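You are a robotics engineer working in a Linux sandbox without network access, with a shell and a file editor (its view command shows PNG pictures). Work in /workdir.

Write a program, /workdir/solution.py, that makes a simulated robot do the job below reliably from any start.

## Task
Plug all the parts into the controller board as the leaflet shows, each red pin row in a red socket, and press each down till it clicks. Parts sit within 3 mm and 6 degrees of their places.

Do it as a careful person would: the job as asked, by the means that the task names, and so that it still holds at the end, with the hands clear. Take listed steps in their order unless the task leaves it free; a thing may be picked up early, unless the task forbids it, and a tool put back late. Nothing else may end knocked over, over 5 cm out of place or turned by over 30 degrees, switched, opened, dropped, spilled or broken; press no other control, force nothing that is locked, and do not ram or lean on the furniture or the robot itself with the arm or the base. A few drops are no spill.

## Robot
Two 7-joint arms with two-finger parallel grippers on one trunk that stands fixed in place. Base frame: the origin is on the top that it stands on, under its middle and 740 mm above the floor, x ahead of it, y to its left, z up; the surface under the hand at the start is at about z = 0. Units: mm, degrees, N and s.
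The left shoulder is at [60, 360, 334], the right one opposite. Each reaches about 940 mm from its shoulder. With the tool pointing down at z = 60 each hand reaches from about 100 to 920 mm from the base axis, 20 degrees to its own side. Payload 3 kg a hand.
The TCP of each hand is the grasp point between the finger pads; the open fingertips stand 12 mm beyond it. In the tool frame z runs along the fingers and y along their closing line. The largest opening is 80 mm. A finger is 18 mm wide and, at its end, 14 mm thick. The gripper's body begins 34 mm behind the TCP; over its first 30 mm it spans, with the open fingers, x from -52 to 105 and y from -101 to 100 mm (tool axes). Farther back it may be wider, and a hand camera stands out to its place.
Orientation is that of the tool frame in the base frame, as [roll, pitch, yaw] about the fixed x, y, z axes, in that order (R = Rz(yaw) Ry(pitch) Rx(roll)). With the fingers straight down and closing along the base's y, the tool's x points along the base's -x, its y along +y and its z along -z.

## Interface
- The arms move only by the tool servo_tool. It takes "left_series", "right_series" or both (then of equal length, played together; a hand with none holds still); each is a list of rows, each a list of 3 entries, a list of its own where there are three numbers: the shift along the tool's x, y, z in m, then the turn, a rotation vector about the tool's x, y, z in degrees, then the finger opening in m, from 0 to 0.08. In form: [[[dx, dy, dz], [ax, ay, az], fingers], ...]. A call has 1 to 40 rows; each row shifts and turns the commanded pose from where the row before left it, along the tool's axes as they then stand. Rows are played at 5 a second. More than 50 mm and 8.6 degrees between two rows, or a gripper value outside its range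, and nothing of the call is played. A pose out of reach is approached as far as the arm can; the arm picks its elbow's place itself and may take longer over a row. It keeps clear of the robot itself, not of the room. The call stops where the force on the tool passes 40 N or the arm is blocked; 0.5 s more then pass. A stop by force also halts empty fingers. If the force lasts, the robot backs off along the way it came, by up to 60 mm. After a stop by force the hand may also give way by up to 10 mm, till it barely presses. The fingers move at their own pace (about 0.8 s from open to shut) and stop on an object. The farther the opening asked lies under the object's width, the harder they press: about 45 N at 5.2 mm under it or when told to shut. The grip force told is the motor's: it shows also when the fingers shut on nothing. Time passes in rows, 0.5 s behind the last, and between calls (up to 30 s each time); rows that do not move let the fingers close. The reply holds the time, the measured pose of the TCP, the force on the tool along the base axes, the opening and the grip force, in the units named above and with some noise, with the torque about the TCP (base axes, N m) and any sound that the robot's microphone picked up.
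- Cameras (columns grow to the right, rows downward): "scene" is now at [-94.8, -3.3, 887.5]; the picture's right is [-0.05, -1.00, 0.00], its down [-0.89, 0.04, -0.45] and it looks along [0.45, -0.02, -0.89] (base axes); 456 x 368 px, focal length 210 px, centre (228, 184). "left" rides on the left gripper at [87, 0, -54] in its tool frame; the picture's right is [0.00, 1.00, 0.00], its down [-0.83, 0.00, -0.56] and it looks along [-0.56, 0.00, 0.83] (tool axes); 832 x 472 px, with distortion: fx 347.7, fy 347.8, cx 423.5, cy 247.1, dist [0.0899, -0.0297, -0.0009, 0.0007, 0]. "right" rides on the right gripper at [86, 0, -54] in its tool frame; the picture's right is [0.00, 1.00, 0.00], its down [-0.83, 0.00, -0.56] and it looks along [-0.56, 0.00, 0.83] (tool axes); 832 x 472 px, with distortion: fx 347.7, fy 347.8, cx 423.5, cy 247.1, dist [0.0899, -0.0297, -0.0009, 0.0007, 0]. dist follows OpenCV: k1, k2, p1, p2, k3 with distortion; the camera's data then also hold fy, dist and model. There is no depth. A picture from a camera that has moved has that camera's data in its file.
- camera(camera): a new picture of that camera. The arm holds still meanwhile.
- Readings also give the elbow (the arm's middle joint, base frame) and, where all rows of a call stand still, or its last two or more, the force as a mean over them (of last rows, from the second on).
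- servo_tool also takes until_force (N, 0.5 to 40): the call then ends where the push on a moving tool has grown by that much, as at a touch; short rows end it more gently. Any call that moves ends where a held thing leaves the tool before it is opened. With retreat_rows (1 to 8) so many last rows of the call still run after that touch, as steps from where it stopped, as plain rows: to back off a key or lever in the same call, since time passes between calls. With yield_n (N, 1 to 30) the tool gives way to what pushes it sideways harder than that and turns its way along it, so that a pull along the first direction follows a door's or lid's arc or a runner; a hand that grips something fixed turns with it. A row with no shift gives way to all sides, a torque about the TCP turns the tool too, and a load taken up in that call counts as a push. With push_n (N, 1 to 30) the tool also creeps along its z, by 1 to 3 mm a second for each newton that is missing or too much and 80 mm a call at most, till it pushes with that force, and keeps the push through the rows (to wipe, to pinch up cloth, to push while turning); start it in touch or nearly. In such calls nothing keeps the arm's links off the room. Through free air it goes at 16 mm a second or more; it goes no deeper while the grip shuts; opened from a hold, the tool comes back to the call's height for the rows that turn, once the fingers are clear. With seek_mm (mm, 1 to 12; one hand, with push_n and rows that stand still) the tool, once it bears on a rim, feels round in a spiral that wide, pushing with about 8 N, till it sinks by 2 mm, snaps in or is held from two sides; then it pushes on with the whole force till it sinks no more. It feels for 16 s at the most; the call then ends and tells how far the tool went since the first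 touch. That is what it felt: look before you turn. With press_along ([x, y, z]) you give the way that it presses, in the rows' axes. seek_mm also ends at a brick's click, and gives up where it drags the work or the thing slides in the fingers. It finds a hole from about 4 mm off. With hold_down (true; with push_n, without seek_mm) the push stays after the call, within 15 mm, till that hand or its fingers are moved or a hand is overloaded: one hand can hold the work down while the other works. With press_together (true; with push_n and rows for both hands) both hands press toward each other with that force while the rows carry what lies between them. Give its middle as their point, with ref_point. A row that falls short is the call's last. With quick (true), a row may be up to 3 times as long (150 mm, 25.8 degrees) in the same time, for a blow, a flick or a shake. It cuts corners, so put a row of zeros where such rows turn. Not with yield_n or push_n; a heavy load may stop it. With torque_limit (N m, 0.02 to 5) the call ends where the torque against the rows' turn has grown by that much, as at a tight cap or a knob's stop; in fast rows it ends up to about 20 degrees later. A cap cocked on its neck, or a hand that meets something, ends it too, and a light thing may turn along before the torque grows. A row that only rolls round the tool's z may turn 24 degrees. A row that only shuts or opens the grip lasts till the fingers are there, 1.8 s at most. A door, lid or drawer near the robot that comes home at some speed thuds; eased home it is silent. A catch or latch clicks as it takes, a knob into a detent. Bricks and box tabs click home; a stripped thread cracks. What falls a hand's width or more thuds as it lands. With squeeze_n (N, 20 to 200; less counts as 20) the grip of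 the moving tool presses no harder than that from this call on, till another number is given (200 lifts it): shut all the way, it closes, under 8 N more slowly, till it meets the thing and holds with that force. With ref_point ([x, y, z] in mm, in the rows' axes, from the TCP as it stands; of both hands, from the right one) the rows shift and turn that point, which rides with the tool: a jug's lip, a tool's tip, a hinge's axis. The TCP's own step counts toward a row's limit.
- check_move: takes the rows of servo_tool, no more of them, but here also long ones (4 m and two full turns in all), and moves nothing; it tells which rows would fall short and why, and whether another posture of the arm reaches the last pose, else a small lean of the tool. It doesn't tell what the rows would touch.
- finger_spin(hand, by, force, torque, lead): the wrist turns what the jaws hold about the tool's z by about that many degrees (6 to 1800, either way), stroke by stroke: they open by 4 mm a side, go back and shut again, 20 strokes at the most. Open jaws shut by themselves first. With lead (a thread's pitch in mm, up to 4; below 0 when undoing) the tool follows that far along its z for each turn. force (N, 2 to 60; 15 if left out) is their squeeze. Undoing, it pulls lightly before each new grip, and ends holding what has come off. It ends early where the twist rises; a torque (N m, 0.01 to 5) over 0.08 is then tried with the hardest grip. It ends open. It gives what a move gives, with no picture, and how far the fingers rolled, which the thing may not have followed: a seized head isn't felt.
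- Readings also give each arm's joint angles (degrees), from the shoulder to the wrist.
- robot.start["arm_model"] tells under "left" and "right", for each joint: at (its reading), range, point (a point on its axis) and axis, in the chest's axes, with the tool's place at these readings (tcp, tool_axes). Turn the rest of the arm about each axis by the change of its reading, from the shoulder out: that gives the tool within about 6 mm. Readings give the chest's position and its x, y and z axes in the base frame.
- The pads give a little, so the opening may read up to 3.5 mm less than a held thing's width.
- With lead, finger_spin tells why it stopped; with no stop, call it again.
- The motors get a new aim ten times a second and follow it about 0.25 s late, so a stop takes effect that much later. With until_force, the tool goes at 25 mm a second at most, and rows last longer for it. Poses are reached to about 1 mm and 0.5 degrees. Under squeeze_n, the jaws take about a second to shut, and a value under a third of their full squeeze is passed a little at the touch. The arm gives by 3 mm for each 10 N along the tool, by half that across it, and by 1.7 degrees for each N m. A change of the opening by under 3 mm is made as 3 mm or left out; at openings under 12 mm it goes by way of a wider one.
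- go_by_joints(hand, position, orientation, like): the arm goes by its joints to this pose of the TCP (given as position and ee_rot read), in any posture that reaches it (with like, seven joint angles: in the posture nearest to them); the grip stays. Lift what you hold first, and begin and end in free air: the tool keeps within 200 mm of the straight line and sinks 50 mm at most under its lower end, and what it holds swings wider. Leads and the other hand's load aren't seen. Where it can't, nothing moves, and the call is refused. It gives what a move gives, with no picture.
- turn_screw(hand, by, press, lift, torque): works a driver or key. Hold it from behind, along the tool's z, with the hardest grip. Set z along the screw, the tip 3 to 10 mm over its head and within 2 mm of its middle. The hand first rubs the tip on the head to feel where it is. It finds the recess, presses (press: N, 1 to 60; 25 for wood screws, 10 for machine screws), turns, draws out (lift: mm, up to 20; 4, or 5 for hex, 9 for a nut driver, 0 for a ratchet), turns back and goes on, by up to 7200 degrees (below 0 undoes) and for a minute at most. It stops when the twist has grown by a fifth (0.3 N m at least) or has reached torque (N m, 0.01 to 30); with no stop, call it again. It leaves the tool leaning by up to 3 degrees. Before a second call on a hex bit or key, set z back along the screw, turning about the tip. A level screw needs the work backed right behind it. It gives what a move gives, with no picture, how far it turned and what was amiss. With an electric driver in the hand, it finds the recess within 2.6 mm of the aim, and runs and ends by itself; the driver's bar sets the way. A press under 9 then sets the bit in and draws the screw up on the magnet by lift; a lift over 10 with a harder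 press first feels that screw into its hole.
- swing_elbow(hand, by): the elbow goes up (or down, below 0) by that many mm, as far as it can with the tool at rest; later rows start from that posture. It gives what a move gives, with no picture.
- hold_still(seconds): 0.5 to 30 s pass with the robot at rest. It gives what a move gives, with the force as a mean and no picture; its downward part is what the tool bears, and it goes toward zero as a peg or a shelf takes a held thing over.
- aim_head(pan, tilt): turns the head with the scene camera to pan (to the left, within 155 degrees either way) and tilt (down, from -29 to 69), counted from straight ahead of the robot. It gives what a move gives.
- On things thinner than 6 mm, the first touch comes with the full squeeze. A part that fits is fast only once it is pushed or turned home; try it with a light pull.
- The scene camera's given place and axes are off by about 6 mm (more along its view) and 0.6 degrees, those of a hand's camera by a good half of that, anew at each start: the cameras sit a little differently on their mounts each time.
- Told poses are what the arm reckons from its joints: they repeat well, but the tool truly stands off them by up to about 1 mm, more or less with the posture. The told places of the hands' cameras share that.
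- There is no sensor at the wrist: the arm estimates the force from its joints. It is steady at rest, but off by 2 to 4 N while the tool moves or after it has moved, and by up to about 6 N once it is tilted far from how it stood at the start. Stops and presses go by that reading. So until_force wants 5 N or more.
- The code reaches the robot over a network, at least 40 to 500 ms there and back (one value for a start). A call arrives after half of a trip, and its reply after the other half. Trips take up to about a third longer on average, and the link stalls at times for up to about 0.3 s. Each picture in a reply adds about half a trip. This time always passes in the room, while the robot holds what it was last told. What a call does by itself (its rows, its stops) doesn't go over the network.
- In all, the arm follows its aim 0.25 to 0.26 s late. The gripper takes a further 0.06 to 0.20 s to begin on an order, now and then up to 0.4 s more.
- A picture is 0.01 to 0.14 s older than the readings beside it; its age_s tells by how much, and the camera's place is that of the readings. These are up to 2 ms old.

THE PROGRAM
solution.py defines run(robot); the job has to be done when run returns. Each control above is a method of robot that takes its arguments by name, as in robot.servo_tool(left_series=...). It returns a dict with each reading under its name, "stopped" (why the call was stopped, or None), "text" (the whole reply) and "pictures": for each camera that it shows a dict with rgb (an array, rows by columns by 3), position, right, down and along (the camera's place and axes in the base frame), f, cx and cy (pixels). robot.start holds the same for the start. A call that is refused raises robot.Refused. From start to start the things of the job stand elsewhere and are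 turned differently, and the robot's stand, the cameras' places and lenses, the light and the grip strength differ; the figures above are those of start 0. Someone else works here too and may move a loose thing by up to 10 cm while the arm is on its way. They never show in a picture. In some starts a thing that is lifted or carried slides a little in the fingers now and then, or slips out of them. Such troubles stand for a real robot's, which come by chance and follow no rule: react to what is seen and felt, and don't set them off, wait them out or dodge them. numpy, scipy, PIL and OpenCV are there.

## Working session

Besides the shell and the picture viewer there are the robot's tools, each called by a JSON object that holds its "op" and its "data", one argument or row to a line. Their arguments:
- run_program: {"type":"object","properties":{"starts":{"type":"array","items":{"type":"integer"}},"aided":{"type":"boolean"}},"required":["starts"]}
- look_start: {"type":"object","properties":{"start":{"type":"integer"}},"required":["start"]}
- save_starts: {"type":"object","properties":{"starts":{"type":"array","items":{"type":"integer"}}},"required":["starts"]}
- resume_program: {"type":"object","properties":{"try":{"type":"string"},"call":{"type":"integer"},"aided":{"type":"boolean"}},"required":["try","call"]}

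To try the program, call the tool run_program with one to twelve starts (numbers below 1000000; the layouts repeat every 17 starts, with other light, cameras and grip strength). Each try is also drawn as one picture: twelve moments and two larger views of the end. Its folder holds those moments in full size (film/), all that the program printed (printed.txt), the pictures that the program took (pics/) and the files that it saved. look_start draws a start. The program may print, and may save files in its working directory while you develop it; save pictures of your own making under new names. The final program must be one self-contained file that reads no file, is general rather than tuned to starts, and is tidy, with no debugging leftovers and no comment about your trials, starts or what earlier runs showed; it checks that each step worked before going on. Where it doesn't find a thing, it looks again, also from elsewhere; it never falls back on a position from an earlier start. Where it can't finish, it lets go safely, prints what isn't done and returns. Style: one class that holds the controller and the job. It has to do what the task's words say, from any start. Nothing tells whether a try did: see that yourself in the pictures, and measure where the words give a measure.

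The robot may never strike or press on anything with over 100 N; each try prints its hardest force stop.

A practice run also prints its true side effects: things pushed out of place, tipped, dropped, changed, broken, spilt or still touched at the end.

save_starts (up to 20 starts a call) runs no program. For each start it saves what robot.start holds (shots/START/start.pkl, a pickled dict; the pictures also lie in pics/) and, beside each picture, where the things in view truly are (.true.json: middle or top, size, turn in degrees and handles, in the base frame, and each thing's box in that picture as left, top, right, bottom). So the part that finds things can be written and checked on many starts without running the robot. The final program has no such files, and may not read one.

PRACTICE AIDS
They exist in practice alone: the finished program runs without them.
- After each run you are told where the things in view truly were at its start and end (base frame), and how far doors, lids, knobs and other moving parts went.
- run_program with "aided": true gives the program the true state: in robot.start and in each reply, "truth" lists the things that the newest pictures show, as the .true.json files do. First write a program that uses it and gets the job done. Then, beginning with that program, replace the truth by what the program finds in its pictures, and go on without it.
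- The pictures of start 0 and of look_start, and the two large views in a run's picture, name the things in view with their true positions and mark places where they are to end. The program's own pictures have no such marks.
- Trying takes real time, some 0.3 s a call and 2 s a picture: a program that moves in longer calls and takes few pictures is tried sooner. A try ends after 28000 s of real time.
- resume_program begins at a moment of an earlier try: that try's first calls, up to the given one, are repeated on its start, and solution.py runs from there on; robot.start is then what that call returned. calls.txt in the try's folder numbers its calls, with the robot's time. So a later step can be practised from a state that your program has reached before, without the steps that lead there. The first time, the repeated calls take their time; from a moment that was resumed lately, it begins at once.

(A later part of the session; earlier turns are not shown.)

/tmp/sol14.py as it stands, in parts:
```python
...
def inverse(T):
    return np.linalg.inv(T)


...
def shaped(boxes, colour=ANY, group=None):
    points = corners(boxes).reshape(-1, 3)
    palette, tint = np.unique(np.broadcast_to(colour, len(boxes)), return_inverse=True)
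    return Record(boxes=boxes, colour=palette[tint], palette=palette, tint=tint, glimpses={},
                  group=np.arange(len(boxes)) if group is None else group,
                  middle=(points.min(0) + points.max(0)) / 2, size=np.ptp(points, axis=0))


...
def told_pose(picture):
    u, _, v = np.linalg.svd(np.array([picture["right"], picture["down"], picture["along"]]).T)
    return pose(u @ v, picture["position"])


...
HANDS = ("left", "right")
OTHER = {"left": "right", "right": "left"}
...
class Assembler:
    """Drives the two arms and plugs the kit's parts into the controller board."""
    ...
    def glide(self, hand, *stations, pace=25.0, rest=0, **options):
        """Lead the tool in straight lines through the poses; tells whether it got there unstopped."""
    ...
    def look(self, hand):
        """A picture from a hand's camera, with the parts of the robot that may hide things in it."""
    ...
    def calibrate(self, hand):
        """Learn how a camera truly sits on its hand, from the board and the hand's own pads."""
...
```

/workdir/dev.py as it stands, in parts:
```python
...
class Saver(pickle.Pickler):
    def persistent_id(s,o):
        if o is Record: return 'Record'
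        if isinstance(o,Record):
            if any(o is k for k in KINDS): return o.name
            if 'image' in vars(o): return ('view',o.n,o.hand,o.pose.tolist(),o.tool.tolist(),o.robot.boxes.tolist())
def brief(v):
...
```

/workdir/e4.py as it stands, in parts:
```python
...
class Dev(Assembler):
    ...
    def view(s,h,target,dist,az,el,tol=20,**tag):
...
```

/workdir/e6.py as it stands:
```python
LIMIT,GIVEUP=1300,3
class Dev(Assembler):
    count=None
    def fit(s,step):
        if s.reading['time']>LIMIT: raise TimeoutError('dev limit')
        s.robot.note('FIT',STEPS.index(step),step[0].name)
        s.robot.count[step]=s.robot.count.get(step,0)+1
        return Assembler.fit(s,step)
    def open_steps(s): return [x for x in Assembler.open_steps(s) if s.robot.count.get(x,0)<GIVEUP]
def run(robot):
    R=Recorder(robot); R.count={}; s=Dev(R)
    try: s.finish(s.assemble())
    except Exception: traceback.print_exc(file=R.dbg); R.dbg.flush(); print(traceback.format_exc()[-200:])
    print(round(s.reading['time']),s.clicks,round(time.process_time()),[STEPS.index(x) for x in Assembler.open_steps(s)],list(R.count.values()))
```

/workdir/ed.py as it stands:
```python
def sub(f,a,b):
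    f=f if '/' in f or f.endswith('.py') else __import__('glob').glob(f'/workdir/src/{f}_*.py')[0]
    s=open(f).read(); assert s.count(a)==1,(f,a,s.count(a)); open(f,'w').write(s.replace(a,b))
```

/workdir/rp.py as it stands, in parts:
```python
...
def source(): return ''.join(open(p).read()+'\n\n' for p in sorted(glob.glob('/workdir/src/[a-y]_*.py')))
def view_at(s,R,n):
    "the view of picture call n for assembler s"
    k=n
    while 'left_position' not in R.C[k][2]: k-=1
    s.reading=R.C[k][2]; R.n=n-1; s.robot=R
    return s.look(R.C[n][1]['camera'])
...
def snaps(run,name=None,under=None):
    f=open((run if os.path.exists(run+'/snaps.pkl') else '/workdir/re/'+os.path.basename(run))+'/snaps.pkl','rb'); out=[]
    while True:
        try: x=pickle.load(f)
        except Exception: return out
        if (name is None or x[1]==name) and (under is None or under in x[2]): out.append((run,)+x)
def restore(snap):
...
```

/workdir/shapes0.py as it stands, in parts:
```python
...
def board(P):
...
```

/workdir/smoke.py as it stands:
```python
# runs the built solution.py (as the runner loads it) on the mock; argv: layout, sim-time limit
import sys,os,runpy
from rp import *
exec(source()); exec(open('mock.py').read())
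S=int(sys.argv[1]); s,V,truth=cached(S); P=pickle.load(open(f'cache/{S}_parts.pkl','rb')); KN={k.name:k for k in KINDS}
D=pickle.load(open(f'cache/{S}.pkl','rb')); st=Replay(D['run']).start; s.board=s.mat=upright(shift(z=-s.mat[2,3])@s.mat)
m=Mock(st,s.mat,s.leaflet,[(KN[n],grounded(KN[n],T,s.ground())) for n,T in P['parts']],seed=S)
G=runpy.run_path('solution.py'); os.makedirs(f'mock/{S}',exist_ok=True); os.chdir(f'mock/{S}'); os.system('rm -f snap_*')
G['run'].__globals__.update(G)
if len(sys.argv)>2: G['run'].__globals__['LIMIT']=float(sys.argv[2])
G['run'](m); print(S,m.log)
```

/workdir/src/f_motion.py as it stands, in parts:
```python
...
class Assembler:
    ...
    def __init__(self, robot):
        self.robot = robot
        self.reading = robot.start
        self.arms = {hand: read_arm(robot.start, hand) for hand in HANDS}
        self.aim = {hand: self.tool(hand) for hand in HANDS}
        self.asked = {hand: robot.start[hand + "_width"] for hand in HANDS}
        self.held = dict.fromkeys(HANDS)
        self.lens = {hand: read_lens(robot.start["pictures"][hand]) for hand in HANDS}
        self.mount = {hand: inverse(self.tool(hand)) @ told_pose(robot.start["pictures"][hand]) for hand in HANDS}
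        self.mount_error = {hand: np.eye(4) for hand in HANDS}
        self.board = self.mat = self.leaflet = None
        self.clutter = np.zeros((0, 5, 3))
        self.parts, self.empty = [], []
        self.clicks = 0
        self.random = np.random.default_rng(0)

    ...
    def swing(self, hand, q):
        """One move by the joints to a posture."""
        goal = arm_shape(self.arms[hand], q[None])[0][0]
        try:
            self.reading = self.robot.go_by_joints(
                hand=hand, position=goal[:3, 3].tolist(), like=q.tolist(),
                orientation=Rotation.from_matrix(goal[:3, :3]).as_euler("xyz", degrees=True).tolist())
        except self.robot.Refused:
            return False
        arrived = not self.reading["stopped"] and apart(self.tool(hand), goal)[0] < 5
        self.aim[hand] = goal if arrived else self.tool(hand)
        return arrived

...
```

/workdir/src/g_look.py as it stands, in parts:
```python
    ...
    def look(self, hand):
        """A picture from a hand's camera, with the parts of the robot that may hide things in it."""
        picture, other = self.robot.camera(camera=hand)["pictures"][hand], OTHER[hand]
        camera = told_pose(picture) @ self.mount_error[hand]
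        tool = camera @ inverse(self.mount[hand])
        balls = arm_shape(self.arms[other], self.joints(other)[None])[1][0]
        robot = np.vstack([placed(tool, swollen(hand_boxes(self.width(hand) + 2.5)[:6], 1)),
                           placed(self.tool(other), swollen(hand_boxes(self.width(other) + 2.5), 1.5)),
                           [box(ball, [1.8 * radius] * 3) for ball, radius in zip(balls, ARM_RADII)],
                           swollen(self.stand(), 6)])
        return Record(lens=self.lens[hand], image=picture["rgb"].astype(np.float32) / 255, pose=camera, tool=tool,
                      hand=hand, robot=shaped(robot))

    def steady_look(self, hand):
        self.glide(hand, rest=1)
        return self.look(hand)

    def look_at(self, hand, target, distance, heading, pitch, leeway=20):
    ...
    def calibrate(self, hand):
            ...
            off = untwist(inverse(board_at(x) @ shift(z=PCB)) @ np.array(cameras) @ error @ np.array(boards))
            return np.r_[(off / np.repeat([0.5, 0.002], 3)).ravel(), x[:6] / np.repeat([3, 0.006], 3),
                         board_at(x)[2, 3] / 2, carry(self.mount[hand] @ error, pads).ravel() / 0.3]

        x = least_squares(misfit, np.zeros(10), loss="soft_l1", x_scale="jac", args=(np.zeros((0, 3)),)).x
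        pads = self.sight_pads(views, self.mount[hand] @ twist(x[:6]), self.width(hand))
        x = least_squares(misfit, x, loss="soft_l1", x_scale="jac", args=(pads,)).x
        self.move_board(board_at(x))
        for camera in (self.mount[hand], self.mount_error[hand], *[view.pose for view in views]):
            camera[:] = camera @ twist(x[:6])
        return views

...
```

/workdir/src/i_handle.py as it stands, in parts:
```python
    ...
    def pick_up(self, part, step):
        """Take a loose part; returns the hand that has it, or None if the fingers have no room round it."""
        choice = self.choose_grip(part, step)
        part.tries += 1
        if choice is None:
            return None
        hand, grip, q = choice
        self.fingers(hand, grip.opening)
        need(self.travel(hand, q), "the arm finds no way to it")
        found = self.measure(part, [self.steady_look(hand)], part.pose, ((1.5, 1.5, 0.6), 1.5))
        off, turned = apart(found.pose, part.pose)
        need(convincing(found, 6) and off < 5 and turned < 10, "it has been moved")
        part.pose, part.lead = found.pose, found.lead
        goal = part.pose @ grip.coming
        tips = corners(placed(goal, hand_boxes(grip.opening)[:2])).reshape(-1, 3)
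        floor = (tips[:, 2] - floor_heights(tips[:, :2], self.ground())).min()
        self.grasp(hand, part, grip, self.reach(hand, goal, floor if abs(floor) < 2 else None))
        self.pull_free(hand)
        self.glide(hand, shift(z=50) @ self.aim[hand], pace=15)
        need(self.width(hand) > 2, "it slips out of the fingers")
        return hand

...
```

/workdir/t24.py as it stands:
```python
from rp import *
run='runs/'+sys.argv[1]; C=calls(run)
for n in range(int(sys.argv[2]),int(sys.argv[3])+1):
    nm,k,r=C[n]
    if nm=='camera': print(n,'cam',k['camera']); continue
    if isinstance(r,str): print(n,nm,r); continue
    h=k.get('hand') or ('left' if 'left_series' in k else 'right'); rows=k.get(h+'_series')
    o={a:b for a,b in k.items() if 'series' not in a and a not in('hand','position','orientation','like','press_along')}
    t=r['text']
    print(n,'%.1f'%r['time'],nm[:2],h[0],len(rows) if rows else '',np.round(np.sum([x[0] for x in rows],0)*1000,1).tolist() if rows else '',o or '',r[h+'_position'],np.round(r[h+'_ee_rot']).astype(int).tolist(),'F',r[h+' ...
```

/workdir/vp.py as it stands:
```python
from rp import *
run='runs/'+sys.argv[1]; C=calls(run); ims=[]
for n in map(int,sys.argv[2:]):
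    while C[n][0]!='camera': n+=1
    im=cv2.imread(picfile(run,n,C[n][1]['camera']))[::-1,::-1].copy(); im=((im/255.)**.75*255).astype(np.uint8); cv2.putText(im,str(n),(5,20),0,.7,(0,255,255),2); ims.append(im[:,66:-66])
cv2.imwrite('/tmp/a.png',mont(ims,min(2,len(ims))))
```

```bash
cd /workdir && export OMP_NUM_THREADS=1 OPENBLAS_NUM_THREADS=1 && cp -r src src14
cat > /tmp/e.py <<'EOF'
from ed import sub
sub('g',"""        picture, other = self.robot.camera(camera=hand)["pictures"][hand], OTHER[hand]
        camera = told_pose(picture) @ self.mount_error[hand]
        tool = camera @ inverse(self.mount[hand])
""","""        self.glide(hand, rest=1)
        picture, other, tool = self.robot.camera(camera=hand)["pictures"][hand], OTHER[hand], self.tool(hand)
""")
sub('g',"""pose=camera, tool=tool,
                      hand=hand, robot=shaped(robot))

    def steady_look(self, hand):
        self.glide(hand, rest=1)
        return self.look(hand)
""","""hand=hand,
                      pose=tool @ self.mount[hand], robot=shaped(robot))
""")
sub('g',"(self.mount[hand], self.mount_error[hand], *[view.pose for view in views])","(self.mount[hand], *[view.pose for view in views])")
sub('f',"        self.mount_error = {hand: np.eye(4) for hand in HANDS}\n","")
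sub('dev.py',"o.pose.tolist(),o.tool.tolist(),o.robot","o.pose.tolist(),0,o.robot")
EOF
PYTHONPATH=. python3 /tmp/e.py; sed -i 's/self.steady_look(/self.look(/g' src/*.py
cat > t29.py <<'EOF'
from rp import *
exec(source())
np.set_printoptions(suppress=True,linewidth=200,precision=2)
_ls=least_squares
def least_squares(f,x,**k):
    r=_ls(f,x,**k); print('   x',r.x[:3],np.degrees(r.x[3:6]),'res t %.2f r %.2f'%tuple(np.sqrt((r.fun[:18].reshape(3,2,3)**2).mean((0,2)))),r.fun[24:]); return r
out={}
for run in sorted(glob.glob('runs/014_*')):
    s,a,k=restore(snaps(run,'take_stock')[0]); R=s.robot; V=a[0]; old={h:s.mount[h].copy() for h in HANDS}; s.mount=Assembler(R).mount; s.glide=lambda *a,**k:0
    for h in HANDS:
        N=iter([v.n for v in V[:6] if v.hand==h]); s.look_at=lambda *a,**k:view_at(s,R,next(N)); print(run[-2:],h); s.calibrate(h); print('   board',s.board[:3,3],'vs old',(inverse(old[h])@s.mount[h])[:3,3])
    out[run]=s.mount
pickle.dump(out,open('mount14.pkl','wb'))
EOF
python3 t29.py
```

```text
35 left
   x [ 2.16 -5.3   8.05] [-0.19  0.05 -0.04] res t 0.18 r 0.37 [0.55]
   x [ 2.07 -5.08  8.47] [-0.16  0.06 -0.04] res t 0.31 r 0.42 [0.38 0.78 0.16 0.1 ]
   board [333.25  39.57   0.76] vs old [ 0.2  -0.27  0.18]
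35 right
   x [ 1.79  0.13 -0.77] [-0.22  0.49  0.  ] res t 0.21 r 0.39 [-0.13]
   x [ 1.7   0.4  -1.05] [-0.2  0.5 -0. ] res t 0.25 r 0.40 [0.03 0.33 0.16 0.14]
   board [332.67  40.11   0.06] vs old [-0.38 -0.27 -0.18]
36 left
   x [ 0.45 -2.14 -4.51] [-0.07  0.03  0.25] res t 0.34 r 1.41 [0.24]
   x [ 0.64 -2.26 -4.09] [-0.07  0.01  0.26] res t 0.41 r 1.41 [ 0.03  0.06 -0.28 -0.04]
   board [332.43 -59.73   0.06] vs old [-0.2  -0.29 -0.23]
36 right
   x [-2.17 -3.46 -2.84] [0.23 0.26 0.26] res t 0.25 r 0.58 [-0.31]
   x [-2.16 -3.05 -3.28] [0.26 0.25 0.26] res t 0.34 r 0.59 [-0.07  0.45 -0.06  0.24]
   board [333.45 -60.36  -0.14] vs old [-0.51  0.13 -0.42]
37 left
   x [2.41 2.89 3.9 ] [-0.08  0.09  0.07] res t 0.11 r 0.60 [0.3]
   x [2.44 3.06 4.17] [-0.05  0.09  0.07] res t 0.17 r 0.62 [ 0.2   0.52 -0.06  0.08]
   board [332.78 -59.86   0.39] vs old [0.2  0.39 0.21]
37 right
   x [2.94 2.98 0.1 ] [ 0.06  0.11 -0.19] res t 0.05 r 0.26 [0.]
   x [ 3.    3.28 -0.06] [ 0.08  0.1  -0.18] res t 0.16 r 0.27 [ 0.11  0.54 -0.11  0.21]
   board [333.21 -60.1    0.21] vs old [ 0.57  0.01 -0.14]
38 left
   x [-2.91  1.45  5.75] [ 0.03 -0.11  0.01] res t 0.18 r 0.35 [0.18]
   x [-2.98  1.71  5.99] [ 0.06 -0.1   0.02] res t 0.26 r 0.36 [0.09 0.63 0.13 0.13]
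   board [332.85 140.17   0.19] vs old [-0.65  0.05  0.29]
38 right
   x [ 0.44  0.7  -1.41] [0.06 0.02 0.08] res t 0.28 r 0.44 [0.16]
   x [ 0.43  0.98 -1.87] [0.07 0.02 0.08] res t 0.26 r 0.44 [0.42 0.2  0.01 0.14]
   board [332.94 140.83   0.83] vs old [-0.65  0.88  0.49]
39 left
   x [ 0.22 -3.13  3.07] [0.04 0.24 0.24] res t 0.33 r 0.47 [0.53]
   x [ 0.13 -3.12  3.76] [0.05 0.25 0.24] res t 0.38 r 0.48 [0.21 0.46 0.11 0.02]
   board [332.73  40.1    0.42] vs old [-0.26 -0.56 -0.36]
39 right
   x [-0.01  3.23 -1.05] [-0.15  0.08  0.04] res t 0.31 r 0.53 [0.05]
   x [-0.03  3.56 -1.02] [-0.12  0.08  0.04] res t 0.38 r 0.56 [0.08 0.65 0.05 0.18]
   board [332.79  39.96   0.15] vs old [-0.78  0.27  0.38]
40 left
   x [-1.76 -2.92  0.95] [-0.22  0.27  0.17] res t 0.10 r 0.45 [0.19]
   x [-1.8  -2.77  1.23] [-0.19  0.28  0.17] res t 0.20 r 0.48 [0.07 0.51 0.09 0.07]
   board [282.09 -10.23   0.15] vs old [0.09 0.06 0.13]
40 right
   x [1.86 2.39 5.31] [-0.52  0.18  0.12] res t 0.20 r 0.28 [0.23]
   x [1.79 2.45 5.5 ] [-0.51  0.18  0.12] res t 0.21 r 0.29 [0.14 0.26 0.14 0.04]
   board [282.9  -10.02   0.29] vs old [ 0.26 -0.52 -0.29]
```

```bash
cd /workdir && ls && wc -l src/*.py dev.py e6.py smoke.py mock.py rp.py
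```

```text
base.py
bp.pkl
bp2.pkl
build.py
cache
cal.pkl
col.pkl
col.py
col2.py
dev.py
e1.py
e2.py
e3.py
e4.py
e5.py
e6.py
ed.py
fb.log
fb.py
ff.py
fit.py
fp.pkl
fp.py
he.pkl
he.py
kin.py
m1.py
m2.py
mkcache.py
mock
mock.py
mont.py
mount14.pkl
old_c.py
old_d.py
pics
pp.pkl
re
redo.py
rp.py
runs
seed.pkl
seed.py
sh.py
shapes0.py
shots
smoke.py
solution.py
src
src14
start0
t1.py
t10.py
t11.pkl
t11.py
t12.py
t13.py
t14.py
t15.py
t16.py
t17.py
t18.log
t18.py
t19.py
t2.py
t20.py
t21.py
t22.py
t23.py
t24.py
t25.py
t26.py
t27.py
t28.py
t29.py
t3.log
t3.pkl
t3.py
t4.py
t5.py
t6.log
t6.out
t6.py
t7.py
t8.py
t9.py
util.py
v1.py
vp.py
    32 src/a_head.py
   250 src/b_geom.py
   194 src/c_colours.py
   415 src/d_vision.py
   149 src/e_grips.py
   224 src/f_motion.py
   173 src/g_look.py
   127 src/h_stock.py
   208 src/i_handle.py
   183 src/j_job.py
     3 src/z_run.py
    73 dev.py
    14 e6.py
    11 smoke.py
   117 mock.py
    81 rp.py
  2254 total
```

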